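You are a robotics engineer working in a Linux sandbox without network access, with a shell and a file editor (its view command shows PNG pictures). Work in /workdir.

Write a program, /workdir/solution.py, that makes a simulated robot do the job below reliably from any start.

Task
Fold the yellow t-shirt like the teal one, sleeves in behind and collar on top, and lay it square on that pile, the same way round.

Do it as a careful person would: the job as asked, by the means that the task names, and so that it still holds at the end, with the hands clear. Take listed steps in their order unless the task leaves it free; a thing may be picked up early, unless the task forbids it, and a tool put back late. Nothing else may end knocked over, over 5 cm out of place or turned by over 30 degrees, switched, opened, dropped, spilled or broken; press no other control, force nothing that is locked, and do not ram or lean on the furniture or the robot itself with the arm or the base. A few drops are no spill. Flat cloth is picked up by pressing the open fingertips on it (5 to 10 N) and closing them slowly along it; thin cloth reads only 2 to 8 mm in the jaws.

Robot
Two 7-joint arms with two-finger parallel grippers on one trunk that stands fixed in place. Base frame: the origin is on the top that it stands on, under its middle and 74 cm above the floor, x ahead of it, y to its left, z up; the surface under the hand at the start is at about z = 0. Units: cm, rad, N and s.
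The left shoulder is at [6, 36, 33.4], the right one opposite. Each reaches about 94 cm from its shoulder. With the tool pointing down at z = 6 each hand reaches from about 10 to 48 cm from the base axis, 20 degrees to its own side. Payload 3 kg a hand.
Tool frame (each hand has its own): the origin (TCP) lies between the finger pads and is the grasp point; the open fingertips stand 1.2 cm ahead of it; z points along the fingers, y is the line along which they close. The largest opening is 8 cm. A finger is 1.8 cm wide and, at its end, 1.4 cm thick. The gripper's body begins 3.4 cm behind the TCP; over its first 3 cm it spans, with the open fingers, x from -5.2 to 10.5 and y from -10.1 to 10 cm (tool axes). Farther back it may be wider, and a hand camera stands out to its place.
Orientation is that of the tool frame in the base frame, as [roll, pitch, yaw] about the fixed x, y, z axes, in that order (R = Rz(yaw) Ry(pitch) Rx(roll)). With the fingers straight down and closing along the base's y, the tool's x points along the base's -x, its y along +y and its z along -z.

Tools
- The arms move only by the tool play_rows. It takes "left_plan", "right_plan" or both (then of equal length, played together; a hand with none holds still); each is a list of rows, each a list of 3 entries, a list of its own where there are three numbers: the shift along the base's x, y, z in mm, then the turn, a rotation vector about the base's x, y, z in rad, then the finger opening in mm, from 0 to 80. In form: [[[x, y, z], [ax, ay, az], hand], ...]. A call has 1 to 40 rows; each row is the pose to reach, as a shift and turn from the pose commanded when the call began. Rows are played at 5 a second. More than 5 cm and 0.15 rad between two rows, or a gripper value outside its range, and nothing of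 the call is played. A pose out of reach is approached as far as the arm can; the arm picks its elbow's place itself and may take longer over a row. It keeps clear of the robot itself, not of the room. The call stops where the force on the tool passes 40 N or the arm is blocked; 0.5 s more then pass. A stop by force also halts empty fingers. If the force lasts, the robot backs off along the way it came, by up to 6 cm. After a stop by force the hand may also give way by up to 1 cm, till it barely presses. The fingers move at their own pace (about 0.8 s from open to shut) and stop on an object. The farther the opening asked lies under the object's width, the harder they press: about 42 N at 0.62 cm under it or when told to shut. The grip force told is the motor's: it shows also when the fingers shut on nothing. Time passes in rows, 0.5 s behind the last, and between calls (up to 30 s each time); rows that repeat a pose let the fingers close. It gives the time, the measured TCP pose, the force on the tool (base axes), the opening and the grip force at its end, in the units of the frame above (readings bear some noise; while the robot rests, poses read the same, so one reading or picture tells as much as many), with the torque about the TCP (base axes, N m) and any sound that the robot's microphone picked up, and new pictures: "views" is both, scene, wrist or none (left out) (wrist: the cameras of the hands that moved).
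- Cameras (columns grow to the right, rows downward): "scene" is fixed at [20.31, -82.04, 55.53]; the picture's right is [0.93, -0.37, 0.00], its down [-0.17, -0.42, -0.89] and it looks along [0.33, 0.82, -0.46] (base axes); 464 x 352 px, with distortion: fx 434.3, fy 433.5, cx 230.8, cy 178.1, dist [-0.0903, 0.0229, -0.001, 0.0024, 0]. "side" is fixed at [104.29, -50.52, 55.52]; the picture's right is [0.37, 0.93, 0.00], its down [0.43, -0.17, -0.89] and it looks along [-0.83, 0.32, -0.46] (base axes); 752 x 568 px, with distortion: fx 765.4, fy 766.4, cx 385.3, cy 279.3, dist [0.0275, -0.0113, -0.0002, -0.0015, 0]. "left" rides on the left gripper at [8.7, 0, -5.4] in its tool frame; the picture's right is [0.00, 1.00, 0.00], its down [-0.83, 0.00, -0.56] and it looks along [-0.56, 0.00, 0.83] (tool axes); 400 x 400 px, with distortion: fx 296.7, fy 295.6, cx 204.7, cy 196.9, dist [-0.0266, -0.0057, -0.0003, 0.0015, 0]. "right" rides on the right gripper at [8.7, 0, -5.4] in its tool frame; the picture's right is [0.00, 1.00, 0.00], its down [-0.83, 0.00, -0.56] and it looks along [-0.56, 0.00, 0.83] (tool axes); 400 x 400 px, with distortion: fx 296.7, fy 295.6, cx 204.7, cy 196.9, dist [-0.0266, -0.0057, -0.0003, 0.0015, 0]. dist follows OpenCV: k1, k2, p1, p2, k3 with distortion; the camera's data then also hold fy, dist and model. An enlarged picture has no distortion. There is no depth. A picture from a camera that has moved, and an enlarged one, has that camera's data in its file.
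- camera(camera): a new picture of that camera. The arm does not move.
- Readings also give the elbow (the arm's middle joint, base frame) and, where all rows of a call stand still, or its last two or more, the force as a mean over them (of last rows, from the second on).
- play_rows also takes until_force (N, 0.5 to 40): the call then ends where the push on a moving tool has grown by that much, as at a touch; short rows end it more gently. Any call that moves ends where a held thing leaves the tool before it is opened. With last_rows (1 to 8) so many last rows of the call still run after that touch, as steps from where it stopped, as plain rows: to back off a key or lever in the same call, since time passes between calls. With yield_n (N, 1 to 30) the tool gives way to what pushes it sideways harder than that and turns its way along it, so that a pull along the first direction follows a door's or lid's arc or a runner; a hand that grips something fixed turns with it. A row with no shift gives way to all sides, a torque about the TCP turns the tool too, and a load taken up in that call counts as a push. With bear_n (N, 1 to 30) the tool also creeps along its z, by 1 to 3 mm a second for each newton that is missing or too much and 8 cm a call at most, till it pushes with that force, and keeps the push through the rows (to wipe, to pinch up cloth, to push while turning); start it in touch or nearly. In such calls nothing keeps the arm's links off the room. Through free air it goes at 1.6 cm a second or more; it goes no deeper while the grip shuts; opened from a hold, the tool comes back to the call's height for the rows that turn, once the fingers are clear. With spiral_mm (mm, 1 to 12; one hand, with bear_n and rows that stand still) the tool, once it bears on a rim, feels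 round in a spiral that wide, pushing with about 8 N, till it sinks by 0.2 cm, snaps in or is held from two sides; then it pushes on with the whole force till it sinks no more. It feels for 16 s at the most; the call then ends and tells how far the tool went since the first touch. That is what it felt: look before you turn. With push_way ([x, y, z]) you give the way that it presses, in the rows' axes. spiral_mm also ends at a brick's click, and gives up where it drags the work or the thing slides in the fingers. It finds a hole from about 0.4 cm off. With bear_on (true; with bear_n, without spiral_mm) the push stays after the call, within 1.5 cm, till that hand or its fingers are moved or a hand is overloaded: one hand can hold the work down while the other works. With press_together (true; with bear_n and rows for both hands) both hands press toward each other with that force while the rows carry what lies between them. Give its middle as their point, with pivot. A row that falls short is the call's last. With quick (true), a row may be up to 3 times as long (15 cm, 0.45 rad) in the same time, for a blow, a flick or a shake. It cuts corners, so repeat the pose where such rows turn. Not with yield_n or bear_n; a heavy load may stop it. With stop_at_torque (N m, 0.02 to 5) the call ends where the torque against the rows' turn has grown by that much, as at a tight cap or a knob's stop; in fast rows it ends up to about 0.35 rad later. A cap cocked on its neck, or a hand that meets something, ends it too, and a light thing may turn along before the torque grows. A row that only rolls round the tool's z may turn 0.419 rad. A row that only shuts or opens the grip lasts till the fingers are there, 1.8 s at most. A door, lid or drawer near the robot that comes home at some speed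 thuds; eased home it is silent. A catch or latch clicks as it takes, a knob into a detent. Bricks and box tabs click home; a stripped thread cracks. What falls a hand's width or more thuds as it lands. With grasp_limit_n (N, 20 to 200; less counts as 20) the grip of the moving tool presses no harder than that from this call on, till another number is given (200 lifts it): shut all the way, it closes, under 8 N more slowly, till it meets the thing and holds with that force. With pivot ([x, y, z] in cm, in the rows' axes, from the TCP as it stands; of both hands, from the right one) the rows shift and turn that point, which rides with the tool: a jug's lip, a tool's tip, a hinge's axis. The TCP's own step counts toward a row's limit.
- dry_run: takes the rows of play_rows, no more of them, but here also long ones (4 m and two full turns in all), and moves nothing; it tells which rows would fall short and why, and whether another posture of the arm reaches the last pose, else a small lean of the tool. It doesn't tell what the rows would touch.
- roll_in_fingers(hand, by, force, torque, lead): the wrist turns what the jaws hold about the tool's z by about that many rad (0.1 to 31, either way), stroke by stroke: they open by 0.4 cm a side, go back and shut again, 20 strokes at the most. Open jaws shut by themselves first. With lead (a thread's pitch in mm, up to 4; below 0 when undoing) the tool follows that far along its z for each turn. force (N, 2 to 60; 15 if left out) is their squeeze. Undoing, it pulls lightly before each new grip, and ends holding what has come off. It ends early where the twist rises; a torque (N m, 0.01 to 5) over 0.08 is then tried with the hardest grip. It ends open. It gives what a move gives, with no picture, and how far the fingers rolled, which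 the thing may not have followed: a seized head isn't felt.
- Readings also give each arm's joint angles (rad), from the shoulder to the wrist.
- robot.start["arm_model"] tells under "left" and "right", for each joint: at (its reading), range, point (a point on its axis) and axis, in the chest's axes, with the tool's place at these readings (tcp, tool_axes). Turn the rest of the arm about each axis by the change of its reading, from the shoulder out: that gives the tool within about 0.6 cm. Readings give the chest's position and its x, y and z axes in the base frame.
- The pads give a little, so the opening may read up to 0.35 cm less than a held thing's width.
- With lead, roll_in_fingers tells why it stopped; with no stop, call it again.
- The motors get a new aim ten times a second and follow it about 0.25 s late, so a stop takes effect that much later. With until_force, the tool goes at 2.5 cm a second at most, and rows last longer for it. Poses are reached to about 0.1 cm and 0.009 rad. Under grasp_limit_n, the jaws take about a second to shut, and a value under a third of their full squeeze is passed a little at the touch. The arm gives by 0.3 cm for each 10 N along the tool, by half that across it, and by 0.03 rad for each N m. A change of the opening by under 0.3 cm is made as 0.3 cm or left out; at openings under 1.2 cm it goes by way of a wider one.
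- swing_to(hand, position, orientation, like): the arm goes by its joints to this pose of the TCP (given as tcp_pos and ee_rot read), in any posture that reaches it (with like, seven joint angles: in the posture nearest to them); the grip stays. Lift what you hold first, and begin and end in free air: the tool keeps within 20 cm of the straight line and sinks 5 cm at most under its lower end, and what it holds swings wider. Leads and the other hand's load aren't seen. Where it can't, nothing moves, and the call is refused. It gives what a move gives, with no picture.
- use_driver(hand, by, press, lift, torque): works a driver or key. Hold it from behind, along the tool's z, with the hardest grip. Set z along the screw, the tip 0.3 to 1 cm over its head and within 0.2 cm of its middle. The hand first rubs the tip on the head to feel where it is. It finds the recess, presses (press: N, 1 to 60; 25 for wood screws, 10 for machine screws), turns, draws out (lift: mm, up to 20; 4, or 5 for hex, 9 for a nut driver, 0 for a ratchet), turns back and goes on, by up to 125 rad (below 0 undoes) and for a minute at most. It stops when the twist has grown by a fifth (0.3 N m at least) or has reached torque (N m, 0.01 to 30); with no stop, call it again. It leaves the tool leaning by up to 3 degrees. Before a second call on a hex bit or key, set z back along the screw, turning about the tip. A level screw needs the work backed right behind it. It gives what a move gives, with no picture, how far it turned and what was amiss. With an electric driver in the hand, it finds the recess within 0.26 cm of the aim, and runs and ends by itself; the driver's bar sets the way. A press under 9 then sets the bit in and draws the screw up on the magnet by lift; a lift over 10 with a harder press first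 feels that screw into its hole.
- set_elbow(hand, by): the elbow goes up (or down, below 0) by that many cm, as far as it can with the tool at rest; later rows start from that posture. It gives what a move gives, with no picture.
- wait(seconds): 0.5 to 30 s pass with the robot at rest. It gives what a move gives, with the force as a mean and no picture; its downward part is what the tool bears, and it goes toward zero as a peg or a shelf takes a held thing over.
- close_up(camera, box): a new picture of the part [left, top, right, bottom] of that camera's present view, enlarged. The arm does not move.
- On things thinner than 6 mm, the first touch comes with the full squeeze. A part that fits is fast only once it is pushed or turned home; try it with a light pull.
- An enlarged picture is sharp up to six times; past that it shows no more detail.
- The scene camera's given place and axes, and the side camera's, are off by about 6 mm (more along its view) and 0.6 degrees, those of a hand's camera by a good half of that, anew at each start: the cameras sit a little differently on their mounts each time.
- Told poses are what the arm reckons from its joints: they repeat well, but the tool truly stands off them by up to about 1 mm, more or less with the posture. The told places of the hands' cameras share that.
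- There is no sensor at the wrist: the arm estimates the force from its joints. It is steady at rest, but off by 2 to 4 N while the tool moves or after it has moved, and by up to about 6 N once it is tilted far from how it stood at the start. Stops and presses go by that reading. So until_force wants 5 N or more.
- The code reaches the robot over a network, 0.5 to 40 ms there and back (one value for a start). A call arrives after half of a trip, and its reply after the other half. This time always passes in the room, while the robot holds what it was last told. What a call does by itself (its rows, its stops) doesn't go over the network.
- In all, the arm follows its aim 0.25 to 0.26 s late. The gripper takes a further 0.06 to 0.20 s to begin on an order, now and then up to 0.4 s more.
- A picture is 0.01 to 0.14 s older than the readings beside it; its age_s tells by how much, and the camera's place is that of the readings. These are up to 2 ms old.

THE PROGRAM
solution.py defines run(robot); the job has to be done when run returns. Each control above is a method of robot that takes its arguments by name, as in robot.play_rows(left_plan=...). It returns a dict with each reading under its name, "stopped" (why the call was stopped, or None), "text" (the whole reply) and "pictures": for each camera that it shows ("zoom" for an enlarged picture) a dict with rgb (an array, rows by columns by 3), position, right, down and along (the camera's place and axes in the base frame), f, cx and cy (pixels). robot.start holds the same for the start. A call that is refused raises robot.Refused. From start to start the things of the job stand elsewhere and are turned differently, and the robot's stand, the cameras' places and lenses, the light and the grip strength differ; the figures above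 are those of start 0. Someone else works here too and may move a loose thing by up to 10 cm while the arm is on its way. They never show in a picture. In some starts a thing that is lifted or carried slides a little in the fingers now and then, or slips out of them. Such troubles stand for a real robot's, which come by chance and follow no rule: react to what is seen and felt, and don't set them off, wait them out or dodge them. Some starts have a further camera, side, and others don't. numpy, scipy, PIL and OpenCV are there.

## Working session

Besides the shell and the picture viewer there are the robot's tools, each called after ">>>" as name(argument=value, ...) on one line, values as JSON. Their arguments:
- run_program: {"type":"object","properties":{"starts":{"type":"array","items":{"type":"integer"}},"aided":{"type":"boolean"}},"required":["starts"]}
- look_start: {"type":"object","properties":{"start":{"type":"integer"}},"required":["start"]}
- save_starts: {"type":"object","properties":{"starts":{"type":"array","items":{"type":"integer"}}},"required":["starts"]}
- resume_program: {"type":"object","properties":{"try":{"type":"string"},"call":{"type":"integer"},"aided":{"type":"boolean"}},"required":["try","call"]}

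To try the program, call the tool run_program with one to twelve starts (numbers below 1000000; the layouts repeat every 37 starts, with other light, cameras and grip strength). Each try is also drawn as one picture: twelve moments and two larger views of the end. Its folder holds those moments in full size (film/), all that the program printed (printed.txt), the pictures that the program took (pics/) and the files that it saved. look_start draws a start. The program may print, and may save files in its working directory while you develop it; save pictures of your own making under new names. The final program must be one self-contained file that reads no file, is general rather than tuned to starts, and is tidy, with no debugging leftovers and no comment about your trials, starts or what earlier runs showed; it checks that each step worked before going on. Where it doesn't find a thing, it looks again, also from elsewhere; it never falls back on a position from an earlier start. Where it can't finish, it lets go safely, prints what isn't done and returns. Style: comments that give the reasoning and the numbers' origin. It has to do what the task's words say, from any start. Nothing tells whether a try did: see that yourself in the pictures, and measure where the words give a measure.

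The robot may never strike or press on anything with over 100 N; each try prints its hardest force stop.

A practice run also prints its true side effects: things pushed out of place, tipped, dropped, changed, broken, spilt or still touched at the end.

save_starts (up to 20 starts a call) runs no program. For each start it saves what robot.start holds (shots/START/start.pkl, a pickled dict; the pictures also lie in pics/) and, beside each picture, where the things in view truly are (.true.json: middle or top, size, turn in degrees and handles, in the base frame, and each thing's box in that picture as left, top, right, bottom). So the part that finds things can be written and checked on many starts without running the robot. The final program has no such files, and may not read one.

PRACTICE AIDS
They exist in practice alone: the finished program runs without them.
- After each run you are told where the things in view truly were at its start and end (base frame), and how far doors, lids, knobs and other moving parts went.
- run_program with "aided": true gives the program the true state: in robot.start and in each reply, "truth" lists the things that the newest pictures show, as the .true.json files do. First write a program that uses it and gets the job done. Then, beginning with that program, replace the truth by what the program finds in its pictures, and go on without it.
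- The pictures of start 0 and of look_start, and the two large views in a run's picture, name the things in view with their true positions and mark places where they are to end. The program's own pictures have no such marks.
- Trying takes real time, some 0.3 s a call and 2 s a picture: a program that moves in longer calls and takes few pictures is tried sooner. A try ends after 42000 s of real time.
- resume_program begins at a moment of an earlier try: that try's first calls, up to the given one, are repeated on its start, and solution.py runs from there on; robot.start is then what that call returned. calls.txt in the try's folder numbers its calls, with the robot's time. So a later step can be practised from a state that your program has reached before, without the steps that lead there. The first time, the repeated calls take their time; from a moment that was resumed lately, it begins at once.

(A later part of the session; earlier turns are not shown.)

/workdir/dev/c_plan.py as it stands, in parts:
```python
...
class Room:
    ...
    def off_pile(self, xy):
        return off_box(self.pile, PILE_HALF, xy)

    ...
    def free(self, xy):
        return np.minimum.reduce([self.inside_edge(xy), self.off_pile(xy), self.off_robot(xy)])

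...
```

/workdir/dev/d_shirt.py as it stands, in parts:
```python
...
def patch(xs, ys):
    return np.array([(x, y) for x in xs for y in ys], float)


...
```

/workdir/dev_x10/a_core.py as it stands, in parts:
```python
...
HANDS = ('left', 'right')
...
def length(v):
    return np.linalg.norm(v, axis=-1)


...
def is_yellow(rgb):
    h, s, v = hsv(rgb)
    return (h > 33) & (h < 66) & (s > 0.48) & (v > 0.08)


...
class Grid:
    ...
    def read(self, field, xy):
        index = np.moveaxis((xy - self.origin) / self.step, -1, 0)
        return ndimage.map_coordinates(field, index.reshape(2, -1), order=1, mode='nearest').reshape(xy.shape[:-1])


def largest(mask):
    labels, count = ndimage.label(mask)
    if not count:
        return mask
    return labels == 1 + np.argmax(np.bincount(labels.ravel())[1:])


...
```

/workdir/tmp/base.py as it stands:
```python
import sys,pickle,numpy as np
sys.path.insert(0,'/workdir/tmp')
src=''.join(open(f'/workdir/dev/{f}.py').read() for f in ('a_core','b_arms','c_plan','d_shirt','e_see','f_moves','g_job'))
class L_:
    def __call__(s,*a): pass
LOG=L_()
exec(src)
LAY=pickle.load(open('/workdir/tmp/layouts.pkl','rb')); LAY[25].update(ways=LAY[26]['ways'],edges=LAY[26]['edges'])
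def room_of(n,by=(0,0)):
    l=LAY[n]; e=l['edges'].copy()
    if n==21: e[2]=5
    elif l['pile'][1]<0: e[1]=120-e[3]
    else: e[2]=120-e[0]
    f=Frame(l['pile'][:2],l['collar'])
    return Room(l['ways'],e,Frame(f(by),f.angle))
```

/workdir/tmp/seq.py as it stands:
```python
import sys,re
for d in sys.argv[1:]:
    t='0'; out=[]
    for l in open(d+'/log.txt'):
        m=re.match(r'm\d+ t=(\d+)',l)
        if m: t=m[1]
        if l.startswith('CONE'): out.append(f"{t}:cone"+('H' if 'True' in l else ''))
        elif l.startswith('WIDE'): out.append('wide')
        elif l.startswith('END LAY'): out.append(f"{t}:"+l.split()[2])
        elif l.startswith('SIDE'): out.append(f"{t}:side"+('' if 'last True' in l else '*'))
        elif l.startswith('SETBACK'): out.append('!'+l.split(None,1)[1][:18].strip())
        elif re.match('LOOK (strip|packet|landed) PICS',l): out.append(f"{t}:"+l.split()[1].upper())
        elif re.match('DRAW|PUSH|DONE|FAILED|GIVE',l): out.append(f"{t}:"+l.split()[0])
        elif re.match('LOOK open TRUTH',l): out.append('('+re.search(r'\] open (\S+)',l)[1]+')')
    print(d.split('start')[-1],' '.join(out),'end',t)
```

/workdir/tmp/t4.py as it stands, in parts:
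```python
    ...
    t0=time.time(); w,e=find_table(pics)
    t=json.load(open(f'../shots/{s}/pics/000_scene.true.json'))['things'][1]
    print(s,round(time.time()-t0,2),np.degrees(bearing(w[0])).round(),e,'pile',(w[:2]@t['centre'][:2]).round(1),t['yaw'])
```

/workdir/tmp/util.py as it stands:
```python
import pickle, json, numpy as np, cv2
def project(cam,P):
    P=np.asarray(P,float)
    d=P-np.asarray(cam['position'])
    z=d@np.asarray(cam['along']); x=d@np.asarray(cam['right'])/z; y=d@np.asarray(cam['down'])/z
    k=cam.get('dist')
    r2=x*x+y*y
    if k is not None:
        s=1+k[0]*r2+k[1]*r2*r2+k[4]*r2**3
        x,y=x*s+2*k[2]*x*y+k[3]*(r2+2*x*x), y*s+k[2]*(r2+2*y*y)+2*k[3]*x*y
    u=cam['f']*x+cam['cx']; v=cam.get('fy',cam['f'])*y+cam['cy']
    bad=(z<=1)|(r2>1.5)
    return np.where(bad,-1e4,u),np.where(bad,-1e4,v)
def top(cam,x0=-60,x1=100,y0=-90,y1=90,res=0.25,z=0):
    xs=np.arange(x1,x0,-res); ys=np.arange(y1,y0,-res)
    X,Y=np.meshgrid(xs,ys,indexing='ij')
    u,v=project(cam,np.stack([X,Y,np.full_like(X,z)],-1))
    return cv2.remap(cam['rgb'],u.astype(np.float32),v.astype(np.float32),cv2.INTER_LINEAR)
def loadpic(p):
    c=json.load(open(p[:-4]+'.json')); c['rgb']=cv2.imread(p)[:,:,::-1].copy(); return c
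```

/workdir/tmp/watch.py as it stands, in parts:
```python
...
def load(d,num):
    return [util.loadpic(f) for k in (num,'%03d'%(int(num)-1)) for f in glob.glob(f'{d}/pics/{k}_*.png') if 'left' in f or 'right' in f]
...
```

View /workdir/tmp/a.png

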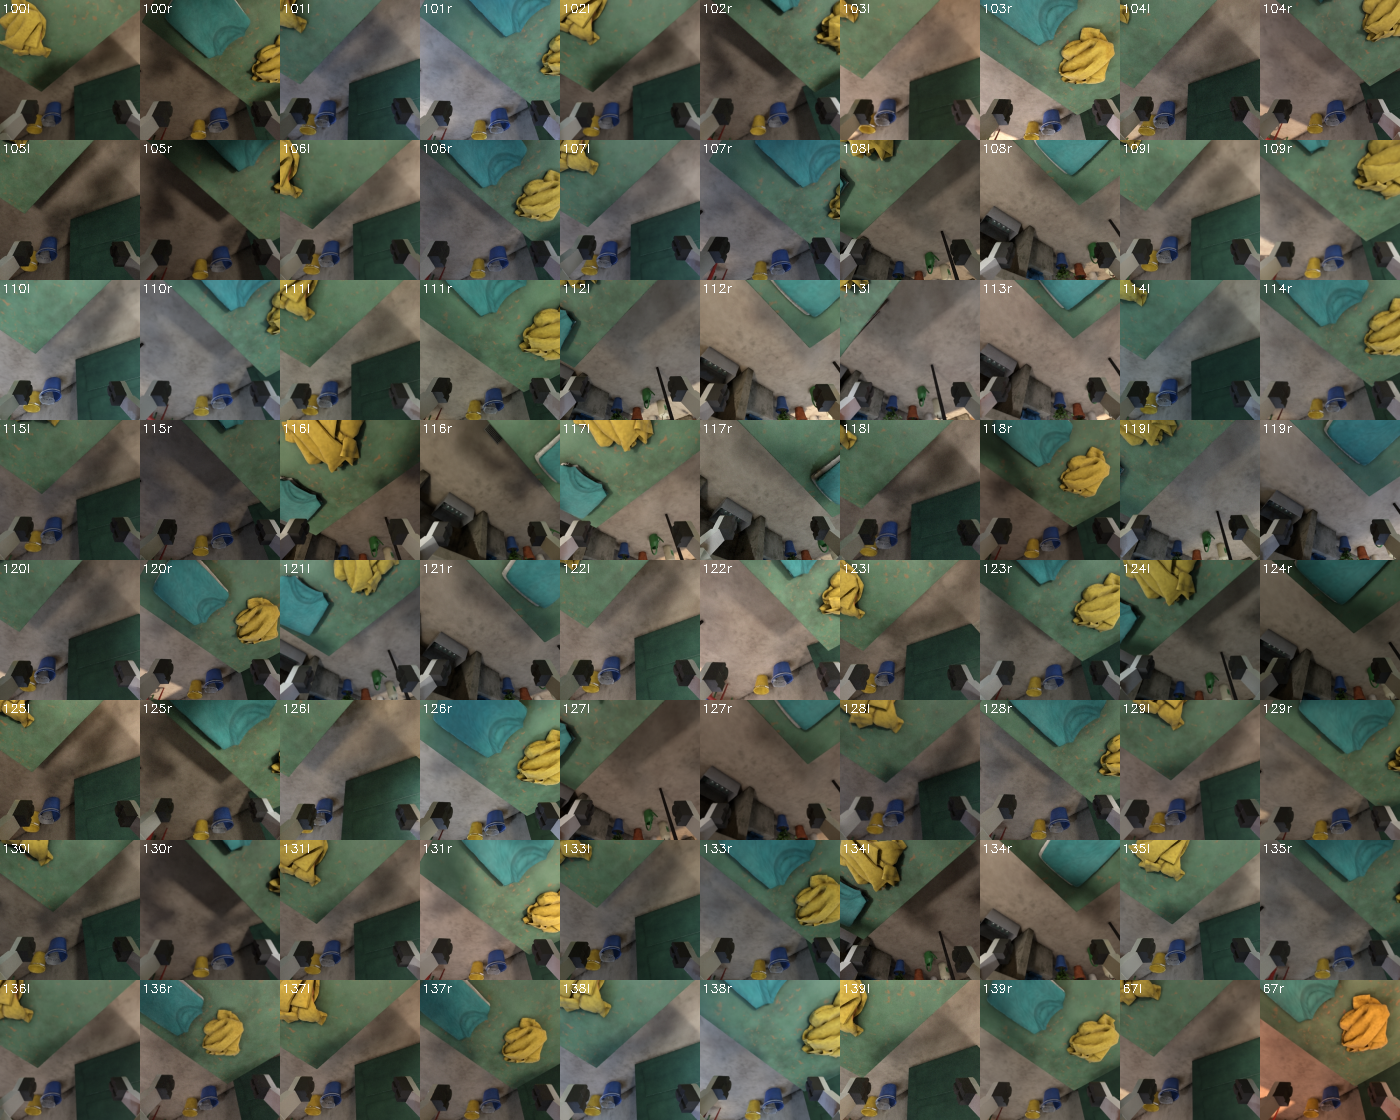

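```bash
cd /workdir; cat > tmp/t86.py <<'E'
import sys,glob,json,os,cv2,numpy as np
sys.path.insert(0,'tmp')
from base import *
from util import loadpic
rows=[]
def med(pic,xy,z):
    u,v=project(pic,np.c_[xy,np.full(len(xy),z)])
    ok=(u>2)&(u<397)&(v>2)&(v<260)
    if ok.sum()<8: return None
    px=pic['rgb'][v[ok].astype(int),u[ok].astype(int)].astype(float)+0.5
    return np.median(np.log(px[:,[0,2]]/px[:,1:2]),0),np.median(px[:,1])
pts=patch(np.arange(0,80,1.),np.arange(-80,80,1.))
out=[]
for d in sorted(glob.glob('shots/*'),key=lambda d:int(d[6:])):
    s=int(d[6:]); room=room_of(s%37)
    tr=json.load(open(d+'/pics/000_scene.true.json'))
    tr=tr if isinstance(tr,list) else tr.get('things',tr)
    y=[t for t in tr if 'yellow' in t['name']]
    if not y: continue
    c=np.array(y[0]['centre'][:2])
    for h in HANDS:
        pic=loadpic(f'{d}/pics/000_{h}.png')
        t=med(pic,pts[(room.free(pts)>3)&(length(pts-c)>18)],0)
        p=med(pic,pts[room.off_pile(pts)<-2],4)
        ye=med(pic,pts[length(pts-c)<5],4)
        out.append((s,h,t,p,ye))
import matplotlib; matplotlib.use('Agg'); import matplotlib.pyplot as plt
fig,ax=plt.subplots(1,2,figsize=(14,7))
for s,h,t,p,ye in out:
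    for v,col in ((t,'g'),(p,'c'),(ye,'y')):
        if v: 
            ax[0].plot(*v[0],'.',c=col); 
            if s==67: ax[0].text(*v[0],h)
            if t: ax[1].plot(*(v[0]-t[0]),'.',c=col)
            if t and s==67: ax[1].text(*(v[0]-t[0]),h)
for a in ax: a.grid()
plt.savefig('tmp/a.png')
print(np.median([t[0] for _,_,t,_,_ in out if t],0))
E
python tmp/t86.py
```

```text
Traceback (most recent call last):
  File "/workdir/tmp/t86.py", line 27, in <module>
    import matplotlib; matplotlib.use('Agg'); import matplotlib.pyplot as plt
    ^^^^^^^^^^^^^^^^^
ModuleNotFoundError: No module named 'matplotlib'
```

View /workdir/tmp/a.png

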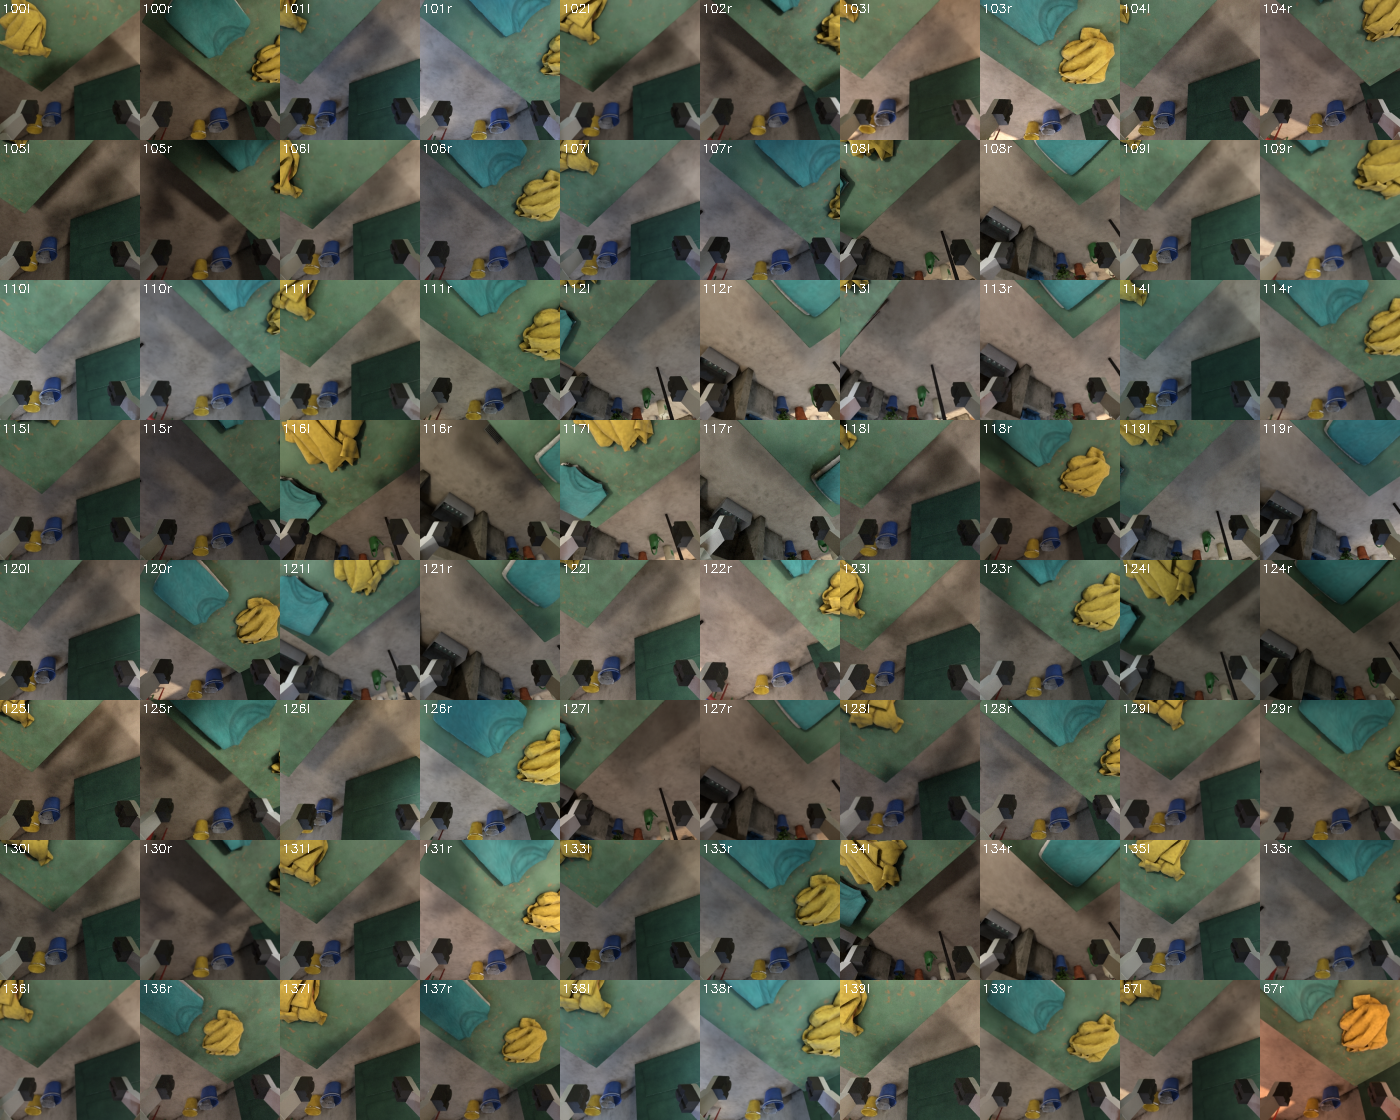

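```bash
cd /workdir; python - <<'E'
s=open('tmp/t86.py').read()
s=s[:s.index('import matplotlib')]+'''
im=np.full((500,1000,3),255,np.uint8)
def P(v,k): return int(500*k+330+v[0]*260), int(130-v[1]*260)
for k in (0,1):
    for g in np.arange(-1.2,0.7,0.2):
        cv2.line(im,P((g,0.5),k),P((g,-1.4),k),(225,225,225)); cv2.line(im,P((-1.2,g-0.2),k),P((0.6,g-0.2),k),(225,225,225))
    cv2.drawMarker(im,P((0,0),k),(0,0,0))
for s,h,t,p,ye in out:
    for v,col in ((t,(0,160,0)),(p,(200,150,0)),(ye,(0,170,220))):
        if v:
            cv2.circle(im,P(v[0],0),2,col if s!=67 else (0,0,255),-1)
            if t: cv2.circle(im,P(v[0]-t[0],1),2,col if s!=67 else (0,0,255),-1)
cv2.imwrite('tmp/a.png',im)
print(np.median([t[0] for _,_,t,_,_ in out if t],0))
'''
open('tmp/t86.py','w').write(s)
E
python tmp/t86.py
```

```text
[-0.2518839  -0.24466222]
```

View /workdir/tmp/a.png

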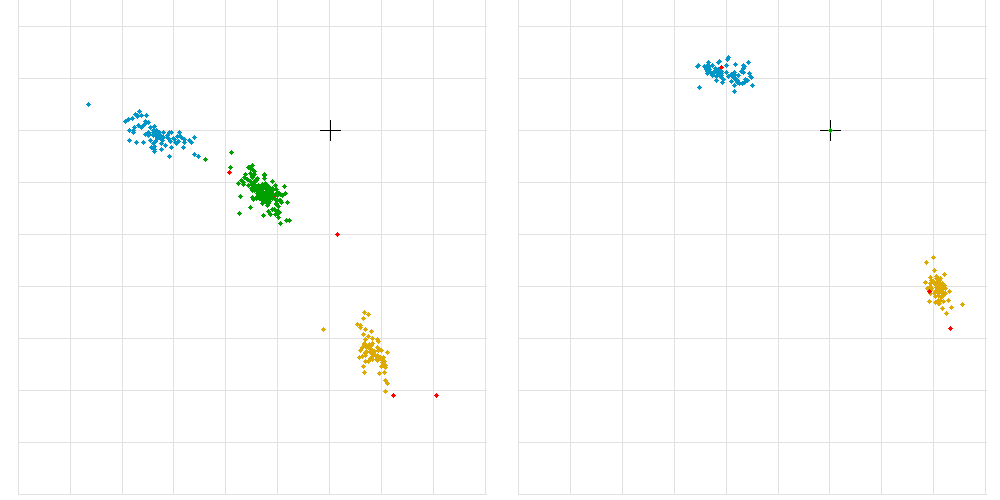

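```bash
cd /workdir; python tmp/seq.py runs/024_start{37,38,40,42,44,45,48,52,63} | cut -c1-420; HALF=32 python tmp/watch.py 'LOOK (open|side|strip|packet|landed)' 7 200 runs/024_start{46,49,38,42}
```

```text
37 4:cone wide (0.64) 118:shoulders (0.88) !experiment done (0.84) end 312
38 41:PUSH 54:PUSHED 54:PUSHED 54:PUSHED 54:PUSHED (0.21) 59:cone wide (0.63) 156:shoulders (0.9) !a pinch caught not (0.89) !a pinch caught not (0.89) 270:side 310:hem (0.66) 327:coneH wide (0.64) end 374
40 5:cone wide (0.72) 121:shoulders (0.93) !experiment done (0.87) end 300
42 41:PUSH 48:PUSHED 48:PUSHED 48:PUSHED 48:PUSHED (0.2) 53:cone wide (0.66) 156:shoulders (0.81) 170:coneH wide (0.58) 231:coneH wide (0.6) 294:shoulders (0.78) 331:side !a pinch caught not (0.75) end 371
44 5:cone wide (0.75) !experiment done (0.73) 249:coneH wide (0.58) end 292
45 41:PUSH 54:PUSHED 54:PUSHED 54:PUSHED 54:PUSHED (0.2) 58:cone wide (0.71) 151:hem (0.95) 185:side 225:STRIP 265:PACKET 270:PUSH 278:PUSHED 278:PUSHED 278:PUSHED 278:PUSHED 284:PACKET 311:LANDED 316:PUSH end 324
48 5:cone wide (0.65) 113:shoulders (0.86) !experiment done (0.79) end 309
52 4:cone wide (0.71) !experiment done (0.67) end 276
63 5:cone wide (0.69) 117:shoulders (0.87) !experiment done (0.81) end 326
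```

View /workdir/tmp/a.png

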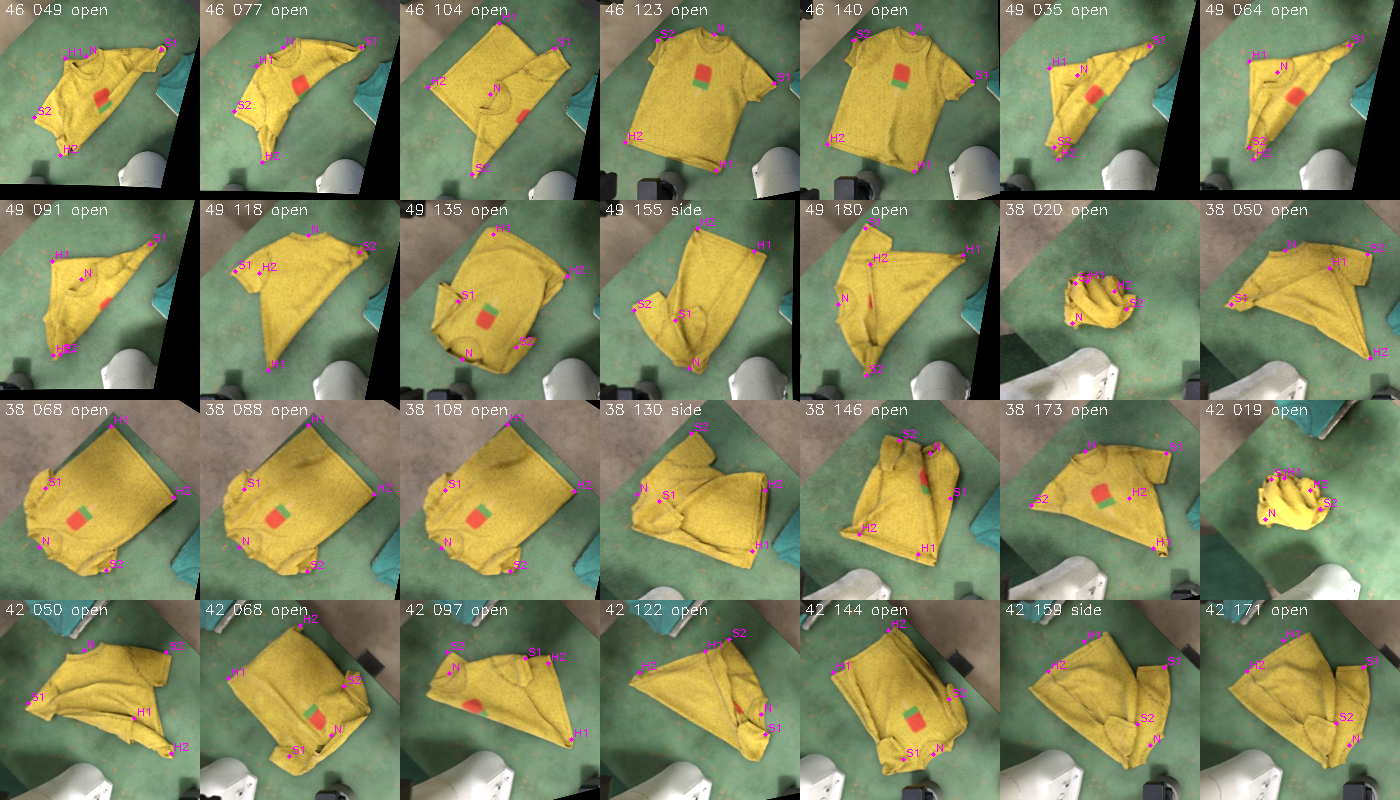

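```bash
cd /workdir; f(){ sed -E 's/ e[0-9]+ q\[[^]]*\]//g; s/real=[0-9]+ //; s/\{.bear_n.: ([0-9]+)[^}]*\}/BEAR\1/' | cut -c1-260; }; grep -n -B12 -A2 'SETBACK stopped' runs/024_start46/log.txt | f | cut -d- -f2- | head -40; echo; grep -B6 'SETBACK a pinch' runs/024_start38/log.txt runs/024_start42/log.txt runs/024_start46/log.txt -h | f
```

```text
plan cost 2.28 extra 1.72 tries 0 swings 1
m76 t=274.6 rows=4 l:[42.2, -23.4, 10.5, -3.5, -0.0, -0.0] F[-2.6, 0.3, 0.1] w3.02 r:[10.4, -9.4, 10.0, 0.2, -0.3, -0.2] F[1.1, -0.4, -1.0] w3.04  
   still 0.0 0.0
   still 0.0 0.0
m77 t=276.0 rows=4 l:[42.3, -23.4, 1.6, -3.5, 0.0, -0.0] F[-0.5, -0.6, 2.8] w3.02 r:[7.8, -10.9, 1.9, 0.2, -0.3, -0.2] F[0.9, -0.2, 2.5] w3.02  
m78 t=282.1 rows=4 l:[42.3, -23.5, 1.4, -3.5, -0.0, 0.0] F[-0.5, 1.6, 7.6] w0.32 r:[7.8, -10.9, 1.7, 0.2, -0.3, -0.2] F[0.7, -0.1, 5.9] w0.26 BEAR7 
REPINCH ['right'] [0.26]
m79 t=284.6 rows=1 r:[7.8, -10.9, 1.9, 0.2, -0.3, -0.2] F[0.0, -0.3, 2.7] w2.94  
m80 t=285.8 rows=3 r:[8.4, -11.0, 1.8, 0.2, -0.3, -0.2] F[3.0, -1.4, 33.3] w2.9  
m81 t=287.7 rows=4 r:[8.4, -11.2, 1.8, 0.2, -0.3, -0.2] F[1.5, -1.2, 0.5] w0.2 BEAR9 
REPINCH ['right'] [0.2]
m82 t=288.6 rows=1 r:[8.3, -11.2, 1.9, 0.2, -0.3, -0.2] F[1.2, 1.4, 5.1] w2.2  stopped in row 1 (right hand): the force on the tool passed its limit at 40 N (the readings are from after the stop); the commanded pose is now the measured one
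198:SETBACK stopped in row 1 (right hand): the force on the tool passed its limit at 40 N (the readings are from after the stop); the commanded pose is now the measured one
m83 t=290.8 rows=4 l:[42.3, -23.5, 13.5, -3.5, -0.0, 0.0] F[-1.7, -0.3, -2.3] w7.98 r:[11.8, -9.3, 13.0, 0.2, -0.3, -0.2] F[0.4, -2.2, -2.9] w7.99  
m84 t=293.7 rows=swing l:[29.0, 13.8, 49.8, -1.6, 0.0, 0.1] F[0.7, -1.5, -0.9] w7.98  
-
m88 t=308.5 rows=4 l:[41.5, -23.7, 10.5, -3.5, 0.0, -0.0] F[1.2, -2.4, 0.8] w2.99 r:[10.2, -9.8, 10.0, 0.2, -0.3, -0.2] F[0.9, -2.5, -0.4] w2.98  
   still 0.0 0.0
   still 0.0 0.0
m89 t=310.6 rows=4 l:[41.6, -23.7, 1.6, -3.5, -0.0, 0.0] F[-2.0, -1.4, -0.2] w2.99 r:[7.5, -11.3, 1.9, 0.2, -0.3, -0.2] F[1.6, -0.6, 2.3] w2.98  
m90 t=316.8 rows=4 l:[41.6, -23.8, 1.4, -3.5, 0.0, -0.0] F[-1.4, -0.8, 7.4] w0.38 r:[7.5, -11.3, 1.7, 0.2, -0.3, -0.2] F[0.0, -1.5, 7.0] w0.19 BEAR7 
REPINCH ['right'] [0.19]
m91 t=318.7 rows=1 r:[7.5, -11.3, 1.9, 0.2, -0.3, -0.2] F[0.1, -1.9, 4.4] w2.98  
m92 t=319.9 rows=3 r:[8.2, -11.4, 1.9, 0.2, -0.3, -0.2] F[1.3, -2.3, 2.5] w2.99  
m93 t=321.6 rows=4 r:[8.1, -11.6, 1.7, 0.1, -0.3, -0.2] F[1.2, -6.5, 31.2] w0.22 BEAR9 
REPINCH ['right'] [0.22]
m94 t=323.3 rows=1 r:[8.2, -11.5, 1.9, 0.1, -0.3, -0.2] F[3.2, -2.0, 15.2] w2.96  
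m95 t=324.8 rows=3 r:[8.8, -11.6, 1.9, 0.2, -0.3, -0.2] F[1.4, 0.2, 9.3] w3.0  stopped in row 3 (right hand): the force on the tool passed its limit at 40 N (the readings are from after the stop); the commanded pose is now the measured one
227:SETBACK stopped in row 3 (right hand): the force on the tool passed its limit at 40 N (the readings are from after the stop); the commanded pose is now the measured one
m96 t=327.4 rows=4 l:[41.5, -23.8, 13.4, -3.5, 0.0, -0.0] F[-1.3, -0.3, 0.1] w8.0 r:[12.4, -9.8, 13.2, 0.2, -0.3, -0.2] F[1.1, -0.3, -1.6] w7.97  
m97 t=330.4 rows=swing l:[29.0, 13.5, 49.8, -1.6, 0.0, 0.1] F[0.0, -1.4, 0.5] w8.0  

m45 t=191.4 rows=3 r:[65.8, 17.1, 1.8, 2.2, 0.1, 0.1] F[-2.4, -2.0, 13.7] w3.01  
m46 t=193.6 rows=4 r:[65.8, 17.2, 1.6, 2.2, 0.1, 0.1] F[-2.4, -1.2, 9.4] w0.0 BEAR9 
REPINCH ['right'] [0.0]
m47 t=195.2 rows=1 r:[65.9, 17.3, 1.9, 2.2, 0.1, 0.1] F[1.0, 0.4, 4.8] w2.96  
m48 t=196.4 rows=3 r:[65.4, 17.7, 1.8, 2.2, 0.1, 0.1] F[-3.6, -3.0, 15.9] w3.04  
m49 t=198.1 rows=4 r:[65.4, 17.8, 1.7, 2.2, 0.1, 0.1] F[-2.0, -2.6, 10.1] w0.0 BEAR11 
SETBACK a pinch caught nothing
--
m59 t=226.6 rows=3 r:[65.7, 18.7, 1.8, 2.2, 0.1, 0.1] F[-2.5, -1.9, 11.5] w3.0  
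m60 t=228.3 rows=4 r:[65.8, 18.8, 1.6, 2.2, 0.1, 0.1] F[-2.9, -2.0, 7.7] w0.0 BEAR9 
REPINCH ['right'] [0.0]
m61 t=229.9 rows=1 r:[65.8, 18.9, 1.8, 2.2, 0.1, 0.1] F[0.3, -0.4, 5.6] w2.96  
m62 t=231.1 rows=3 r:[65.3, 19.4, 1.8, 2.2, 0.1, 0.1] F[-2.2, -2.3, 14.4] w3.0  
m63 t=232.8 rows=4 r:[65.3, 19.3, 1.6, 2.2, 0.1, 0.1] F[-2.0, -2.7, 9.1] w0.0 BEAR11 
SETBACK a pinch caught nothing
--
plan cost 1.3 extra 0.75 tries 0 swings 1
m97 t=359.8 rows=2 l:[34.8, 38.6, 9.9, -1.0, -0.3, 0.2] F[1.9, 0.0, 1.1] w2.96 r:[48.2, 17.7, 10.5, 2.2, 0.0, 0.0] F[0.8, 1.6, 3.1] w2.96  
   still 0.0 0.0
   still 0.0 0.0
m98 t=361.2 rows=4 l:[32.3, 40.6, 1.9, -1.0, -0.3, 0.2] F[1.6, -0.1, 6.8] w2.94 r:[48.4, 17.6, 1.6, 2.2, -0.0, -0.0] F[1.0, -1.4, 3.6] w2.96  
m99 t=363.3 rows=4 l:[32.3, 40.6, 1.7, -1.0, -0.3, 0.2] F[0.9, 0.9, 4.7] w0.0 r:[48.3, 17.7, 1.5, 2.2, 0.0, 0.0] F[1.3, 0.8, 6.9] w0.24 BEAR7 
SETBACK a pinch caught nothing
--
m10 t=56.6 rows=swing l:[34.8, -4.9, 18.5, -0.8, 0.0, 0.0] F[0.6, 0.0, 0.7] w8.0  
plan cost 0.18 extra 0.13 tries 0 swings 1
m11 t=58.1 rows=2 l:[36.8, -8.3, 10.5, -0.8, 0.0, -0.0] F[-0.6, -1.5, -0.3] w3.0 r:[56.4, -28.9, 21.7, 2.3, 0.0, -0.0] F[-0.5, -0.1, 1.0] w0.34  
   still 0.0 0.0
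m12 t=59.5 rows=4 l:[36.9, -8.3, 1.8, -0.8, 0.0, 0.0] F[0.0, -0.7, 2.9] w2.99  
m13 t=65.6 rows=4 l:[36.9, -8.4, 1.7, -0.8, 0.0, -0.0] F[0.8, -0.4, 7.0] w0.04 BEAR7 
SETBACK a pinch caught nothing
```

```bash
cd /workdir; f(){ sed -E 's/ e[0-9]+ q\[[^]]*\]//g; s/real=[0-9]+ //; s/\{.bear_n.: ([0-9]+)[^}]*\}/BEAR\1/' | cut -c1-230; }; grep -h -B1 'passed its limit' runs/024_start{38,40,63}/log.txt | f; echo; grep -h -A1 bear_n runs/024_start45/log.txt | f
```

```text
m103 t=354.8 rows=4 l:[29.2, 15.0, 1.7, -0.0, -0.2, -0.0] F[0.8, 0.1, 1.3] w2.98  
m104 t=357.2 rows=4 l:[29.2, 14.9, 1.6, -0.0, -0.1, 0.0] F[1.3, 0.1, 1.4] w0.34 BEAR7 stopped in row 4 (left hand): the force on the tool passed its limit at 40 N (the readings are from after the stop); the commanded pose is now t
--
m42 t=162.2 rows=4 l:[32.5, 1.2, 1.6, -0.9, 0.0, -0.0] F[1.2, 0.1, 3.5] w0.22 BEAR13 
m43 t=162.9 rows=1 l:[32.6, 1.2, 1.5, -0.9, 0.0, -0.0] F[0.7, 1.7, 4.4] w0.22 ERR3.5  stopped in row 1 (left hand): the force on the tool passed its limit at 40 N (the readings are from after the stop); the commanded pose is now t
--
m37 t=150.1 rows=4 l:[36.8, 4.1, 1.6, -0.9, 0.0, -0.0] F[0.5, -0.8, 0.8] w2.82  
m38 t=151.3 rows=2 l:[36.9, 4.0, 1.6, -0.9, -0.0, 0.0] F[0.0, -2.7, 2.5] w2.82 BEAR13 stopped in row 2 (left hand): the force on the tool passed its limit at 40 N (the readings are from after the stop); the commanded pose is now t

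m16 t=85.1 rows=4 l:[32.6, 46.6, 1.6, -1.9, -0.1, -0.2] F[-1.1, -0.3, 2.7] w0.24 BEAR7 
m17 t=91.2 rows=28 l:[40.0, 44.4, 21.9, -1.7, -0.0, 0.0] F[0.0, -0.4, 0.9] w0.2  
--
m22 t=106.6 rows=4 r:[29.0, 14.5, 1.6, 1.2, 0.0, 0.0] F[-1.4, -0.7, 7.5] w0.4 BEAR7 
WIDE [26.37, 26.64] 150 1 sleeve hand left laycost 0.0
--
m33 t=151.5 rows=4 l:[58.5, 22.3, 1.5, -2.1, -0.0, -0.0] F[-1.1, 2.6, 6.6] w0.2 r:[42.4, -2.5, 1.5, 1.0, -0.0, -0.0] F[-2.2, 1.6, 6.9] w0.25 BEAR7 
END LAY hem [40.47, 18.71] 220 drag 7 flips False
--
m43 t=185.4 rows=4 l:[50.1, 39.7, 1.6, -2.5, 0.0, -0.0] F[-0.4, -0.1, 6.4] w0.39 r:[20.5, 15.8, 1.5, 1.7, 0.0, 0.0] F[-0.2, -0.7, 7.2] w0.28 BEAR7 
SIDE berth [48.0, 26.0] 320 -1 drag 14 last True
--
m53 t=215.7 rows=4 l:[24.9, 29.9, 1.8, -1.0, -0.3, 0.5] F[0.7, 1.3, 5.8] w0.26 r:[43.5, 3.8, 1.5, 2.2, 0.0, 0.0] F[-1.9, 0.6, 7.6] w0.23 BEAR7 
m54 t=219.3 rows=15 l:[31.4, 39.0, 2.9, -0.4, -0.3, -0.0] F[-0.8, 0.5, 0.3] w0.25 r:[60.5, 25.3, 3.2, 2.7, 0.2, 0.2] F[0.3, -0.5, 0.0] w0.22  
--
m62 t=240.9 rows=4 l:[38.8, 48.5, 1.6, -2.3, -0.2, -0.2] F[-1.2, -0.8, 6.7] w0.4 r:[28.1, 35.5, 1.6, 0.9, 0.0, 0.1] F[0.3, -1.8, 6.7] w0.29 BEAR7 
REPINCH ['right'] [0.29]
--
m65 t=245.4 rows=4 r:[28.1, 35.4, 1.6, 0.9, 0.0, 0.1] F[0.3, -0.9, 8.4] w0.28 BEAR9 
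REPINCH ['right'] [0.28]
--
m68 t=254.4 rows=4 r:[28.2, 35.5, 1.5, 0.9, 0.0, 0.1] F[-0.6, -1.2, 10.3] w0.53 BEAR11 
m69 t=258.1 rows=16 l:[64.3, 27.4, 4.0, -2.3, -0.0, 0.0] F[-1.0, 0.7, 0.2] w0.39 r:[53.0, 13.7, 3.5, 0.9, 0.2, 0.2] F[-0.5, 0.7, 1.8] w0.28 ERR0.7  
--
m85 t=297.6 rows=4 l:[54.2, 35.9, 1.7, -2.3, -0.2, -0.2] F[-1.3, 1.5, 6.3] w0.49 r:[43.3, 23.3, 2.0, 0.9, 0.0, 0.0] F[-0.2, 1.4, 6.9] w0.67 BEAR7 
TRANSFER flips True
```

```bash
cd /workdir; f(){ sed -E 's/ e[0-9]+ q\[[^]]*\]//g; s/real=[0-9]+ //; s/\{.bear_n.: ([0-9]+)[^}]*\}/BEAR\1/' | cut -c1-250; }; awk '/strip collar/{p=1} p' runs/024_start45/log.txt | grep -v -E 'TEAL|swing|still|dry' | f; ls runs/024_start45/film runs/024_start45/*.png; ls runs/024_start45/pics | grep png | tail -22 | tr '\n' ' '
```

```text
strip collar 0.18 [-0.31, 0.36] 0.02 edges [[8.9, 9.1, 9.0, 9.1, 9.0, 8.8, 8.9, 8.8, 8.8, 8.6, 8.7, 8.6], [9.2, 9.1, 9.1, 9.1, 9.1, 9.0, 8.9, 8.7, 8.6, 8.5, 8.4, 8.3]] bottom [-42.84, -42.86]
m60 t=233.4 rows=3 l:[40.2, 50.3, 10.2, -2.3, -0.2, -0.2] F[-0.9, 0.0, 0.9] w3.61 r:[27.8, 34.3, 10.4, 0.9, 0.0, 0.1] F[-0.5, 0.3, -0.5] w3.6  
m61 t=234.7 rows=4 l:[38.7, 48.5, 1.9, -2.3, -0.2, -0.2] F[-0.1, 0.8, 0.2] w3.61 r:[28.0, 35.4, 1.9, 0.9, 0.0, 0.1] F[0.1, 0.4, -0.6] w3.61  
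m62 t=240.9 rows=4 l:[38.8, 48.5, 1.6, -2.3, -0.2, -0.2] F[-1.2, -0.8, 6.7] w0.4 r:[28.1, 35.5, 1.6, 0.9, 0.0, 0.1] F[0.3, -1.8, 6.7] w0.29 BEAR7 
REPINCH ['right'] [0.29]
m63 t=242.6 rows=1 r:[28.0, 35.6, 1.7, 0.9, 0.0, 0.1] F[-0.6, 0.7, 1.9] w3.56  
m64 t=243.7 rows=3 r:[28.0, 35.3, 1.6, 0.9, 0.0, 0.1] F[-1.4, -0.8, 8.1] w3.58  
m65 t=245.4 rows=4 r:[28.1, 35.4, 1.6, 0.9, 0.0, 0.1] F[0.3, -0.9, 8.4] w0.28 BEAR9 
REPINCH ['right'] [0.28]
m66 t=247.1 rows=1 r:[28.0, 35.5, 1.6, 0.9, 0.0, 0.1] F[-2.0, 0.8, 1.2] w3.54  
m67 t=248.2 rows=3 r:[28.0, 35.2, 1.6, 0.9, 0.0, 0.1] F[-0.4, -1.0, 6.0] w3.56  
m68 t=254.4 rows=4 r:[28.2, 35.5, 1.5, 0.9, 0.0, 0.1] F[-0.6, -1.2, 10.3] w0.53 BEAR11 
m69 t=258.1 rows=16 l:[64.3, 27.4, 4.0, -2.3, -0.0, 0.0] F[-1.0, 0.7, 0.2] w0.39 r:[53.0, 13.7, 3.5, 0.9, 0.2, 0.2] F[-0.5, 0.7, 1.8] w0.28 ERR0.7  
m70 t=260.3 rows=4 l:[64.3, 27.4, 15.9, -2.3, -0.0, 0.0] F[-0.4, -0.3, -0.9] w7.99 r:[51.2, 11.4, 15.1, 0.9, 0.1, 0.2] F[0.7, 1.5, -1.2] w7.95  
LOOK packet PICS 120
LOOK packet TRUTH [[59.9, 15.1, 0.8], [64.6, 21.1, 0.6], [52.9, 19.0, 0.7], [60.0, 24.8, 1.1]] neck [62.8, 17.1, 0.2] open 0.26 top 3.9 corners [[67.5, 25.0, 2.4], [52.5, 37.1, 1.5], [42.0, 23.4, 0.9], [58.7, 11.8, 0.5]]
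   pile inf None
area 374 print 0.0
packet size [18.87, 20.96] right [9.3, 9.2, 9.2, 9.3, 9.3, 9.3, 9.4] left [-9.2, -9.1, -9.3, -9.4, -9.4, -9.3, -9.3] fold [-10.2, -10.4, -10.5, -10.5, -10.4, -10.3, -10.3] top [9.5, 10.5, 9.6, 9.4, 9.7, 10.4, 9.6]
PUSH left [18.52, 0.33] lean 0.0 yaw 1.57 at [-10.15, 0.0]
m75 t=273.3 rows=10 l:[20.9, -20.9, 2.3, -2.2, 0.0, -0.0] F[-0.3, 1.0, 0.1] w7.99  
m76 t=276.0 rows=11 l:[31.1, -5.3, 2.3, -2.2, -0.0, -0.0] F[-0.9, -0.1, 1.3] w7.99  
m77 t=277.3 rows=4 l:[30.4, -6.4, 14.2, -2.2, -0.0, -0.0] F[-0.8, 0.5, -1.2] w7.99  
   pile 0.13 ([-0.3, -0.8], np.float64(-2.3))
PUSHED PICS 129
PUSHED TRUTH [[59.9, 15.1, 0.8], [64.6, 21.1, 0.6], [52.9, 19.0, 0.7], [60.0, 24.8, 1.1]] neck [62.8, 17.1, 0.2] open 0.26 top 3.9 corners [[67.5, 25.0, 2.4], [52.5, 37.1, 1.5], [42.0, 23.4, 0.9], [58.7, 11.8, 0.5]]
LOOK packet PICS 133
LOOK packet TRUTH [[59.9, 15.1, 0.8], [64.6, 21.1, 0.6], [52.9, 19.0, 0.7], [60.0, 24.8, 1.1]] neck [62.8, 17.1, 0.2] open 0.26 top 3.9 corners [[67.5, 25.0, 2.4], [52.5, 37.1, 1.5], [42.0, 23.4, 0.9], [58.7, 11.8, 0.5]]
   pile 0.11 ([0.3, -0.2], np.float64(-0.4))
area 376 print 0.0
packet size [18.9, 20.99] right [9.3, 9.1, 9.3, 9.4, 9.4, 9.4, 9.4] left [-9.2, -9.2, -9.5, -9.5, -9.4, -9.4, -9.4] fold [-10.2, -10.4, -10.5, -10.5, -10.5, -10.2, -10.2] top [9.4, 10.5, 9.8, 9.4, 9.9, 10.6, 9.9]
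m83 t=293.3 rows=2 l:[55.6, 37.6, 10.3, -2.3, -0.2, -0.2] F[-1.0, -0.2, 0.7] w3.76 r:[43.3, 23.2, 10.5, 0.9, -0.0, -0.0] F[0.2, -0.8, -1.1] w3.83  
m84 t=294.7 rows=4 l:[54.1, 35.9, 2.2, -2.3, -0.2, -0.2] F[-0.4, -0.6, 1.4] w3.76 r:[43.3, 23.1, 2.3, 0.9, 0.0, 0.0] F[-0.3, 1.0, 0.3] w3.83  
m85 t=297.6 rows=4 l:[54.2, 35.9, 1.7, -2.3, -0.2, -0.2] F[-1.3, 1.5, 6.3] w0.49 r:[43.3, 23.3, 2.0, 0.9, 0.0, 0.0] F[-0.2, 1.4, 6.9] w0.67 BEAR7 
TRANSFER flips True
m86 t=301.8 rows=15 l:[32.6, 17.9, 28.4, -2.3, -0.0, 0.0] F[-1.3, -1.5, -1.8] w0.48 r:[21.5, 4.8, 28.2, 0.9, -0.0, -0.0] F[1.8, 1.3, -1.1] w0.65  
HANG PICS 142
HANG TRUTH [[25.0, 5.4, 9.8], [32.7, 13.4, 9.6], [23.3, 7.9, 15.0], [31.0, 13.0, 13.7]] neck [26.9, 11.0, 6.3] open 0.09 top 28.9 corners [[37.1, 13.8, 12.7], [33.0, 18.5, 27.4], [20.9, 5.4, 25.6], [24.2, 1.2, 12.5]]
m87 t=305.1 rows=14 l:[50.4, 2.5, 6.9, -2.3, -0.0, 0.0] F[-3.4, 0.4, 0.8] w0.49 r:[39.3, -10.3, 7.0, 0.9, -0.0, -0.0] F[-0.3, 3.0, 1.3] w0.67  
m88 t=307.3 rows=4 l:[50.5, 2.6, 18.9, -2.3, 0.0, 0.0] F[0.2, -0.3, -1.1] w7.97 r:[39.4, -10.3, 18.9, 0.9, -0.0, 0.0] F[-1.6, 0.1, -1.5] w8.0  
LOOK landed PICS 148
LOOK landed TRUTH [[29.6, 1.1, 4.6], [39.6, 8.0, 5.8], [33.1, 0.3, 7.3], [37.9, 6.2, 5.5]] neck [30.4, 8.3, 4.3] open 0.27 top 8.1 corners [[51.7, 1.5, 6.5], [37.7, 14.4, 5.5], [25.4, 2.7, 4.6], [39.6, -11.5, 5.1]]
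area 397 print 43.38
packet size [19.72, 22.41] right [9.4, 9.0, 8.9, 9.0, 9.9, 9.8, 9.4] left [-8.1, -9.4, -9.5, -9.6, -9.6, -9.9, -8.9] fold [-10.6, -10.9, -11.0, -11.2, -11.1, -11.0, -10.8] top [9.9, 11.2, 10.4, 10.1, 10.3, 10.9, 10.3]
LANDED pile shift [-0.77, -0.58] offset [0.1, -0.61] turn -1.66 off 0.74 jut 0.48
PUSH left [15.7, 2.26] lean 0.45 yaw 1.57 at [-10.69, -0.03]
m93 t=318.8 rows=9 l:[31.0, -7.0, 1.8, -2.2, 0.3, 0.4] F[0.8, -1.2, -0.8] w7.97  
m94 t=321.1 rows=9 l:[40.1, 6.0, 1.7, -2.2, 0.3, 0.4] F[0.6, -0.2, 0.2] w7.97  
m95 t=322.4 rows=4 l:[36.0, 0.9, 12.6, -2.2, 0.3, 0.4] F[1.2, 0.7, -0.4] w7.97  
LOOK home PICS 157
LOOK home TRUTH [[38.7, 13.0, 4.6], [48.6, 19.9, 5.8], [42.2, 12.2, 7.3], [47.0, 18.1, 5.4]] neck [39.5, 20.2, 4.3] open 0.27 top 8.1 corners [[60.8, 13.5, 6.5], [46.7, 26.3, 5.5], [34.5, 14.6, 4.6], [48.8, 0.4, 5.1]]
area 413 print 31.5
packet size [20.2, 23.54] right [9.4, 9.0, 8.9, 9.4, 9.7, 10.0, 9.9] left [-8.9, -9.0, -9.0, -9.7, -10.1, -10.3, -8.1] fold [-11.3, -11.4, -11.5, -11.6, -11.7, -11.7, -11.8] top [8.9, 11.7, 11.1, 10.3, 10.2, 10.7, 10.3]
LANDED pile shift [-0.22, -0.76] offset [-0.95, -1.06] turn -1.05 off 1.64 jut 1.39
END done
runs/024_start45/film.png

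runs/024_start45/film:
00_0s.png
01_55s.png
02_79s.png
03_98s.png
04_113s.png
05_145s.png
06_165s.png
07_185s.png
08_216s.png
09_258s.png
10_289s.png
11_325s.png
074_left.png 074_right.png 079_scene.png 085_left.png 086_right.png 090_left.png 090_right.png 098_left.png 099_right.png 104_left.png 104_right.png 119_left.png 120_right.png 129_left.png 132_left.png 133_right.png 138_left.png 138_right.png 142_scene.png 147_left.png 148_right.png 157_left.png 
```

```bash
cd /workdir; cat > tmp/crop.py <<'E'
import sys,cv2,numpy as np
sys.path.insert(0,'/workdir/tmp')
from base import *
cols,px=int(sys.argv[1]),int(sys.argv[2]); ims=[]
for f in sys.argv[3:]:
    im=cv2.imread(f); m=largest(ndimage.binary_opening(is_yellow(im[:,:,::-1].copy()),iterations=2))
    v,u=np.nonzero(m)
    if len(v):
        c=((u.min()+u.max())/2,(v.min()+v.max())/2); r=0.62*max(np.ptp(u),np.ptp(v))+4
    else: c=(im.shape[1]/2,im.shape[0]/2); r=c[0]
    k=px/(2*r); out=cv2.warpAffine(im,np.array([[k,0,px/2-k*c[0]],[0,k,px/2-k*c[1]]]),(px,px),flags=cv2.INTER_CUBIC)
    cv2.putText(out,f.split('start')[-1].replace('/pics/',' ').replace('.png',''),(3,14),0,0.45,(255,255,255),1); ims.append(out)
ims+=[ims[0]*0]*(-len(ims)%cols)
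cv2.imwrite('/workdir/tmp/a.png',np.vstack([np.hstack(ims[i:i+cols]) for i in range(0,len(ims),cols)]))
E
cd runs/024_start45; python ../../tmp/crop.py 4 340 pics/{104_right,119_left,138_left,138_right,142_scene,147_left,148_right}.png film/11_325s.png
```

```text
(no output)
```

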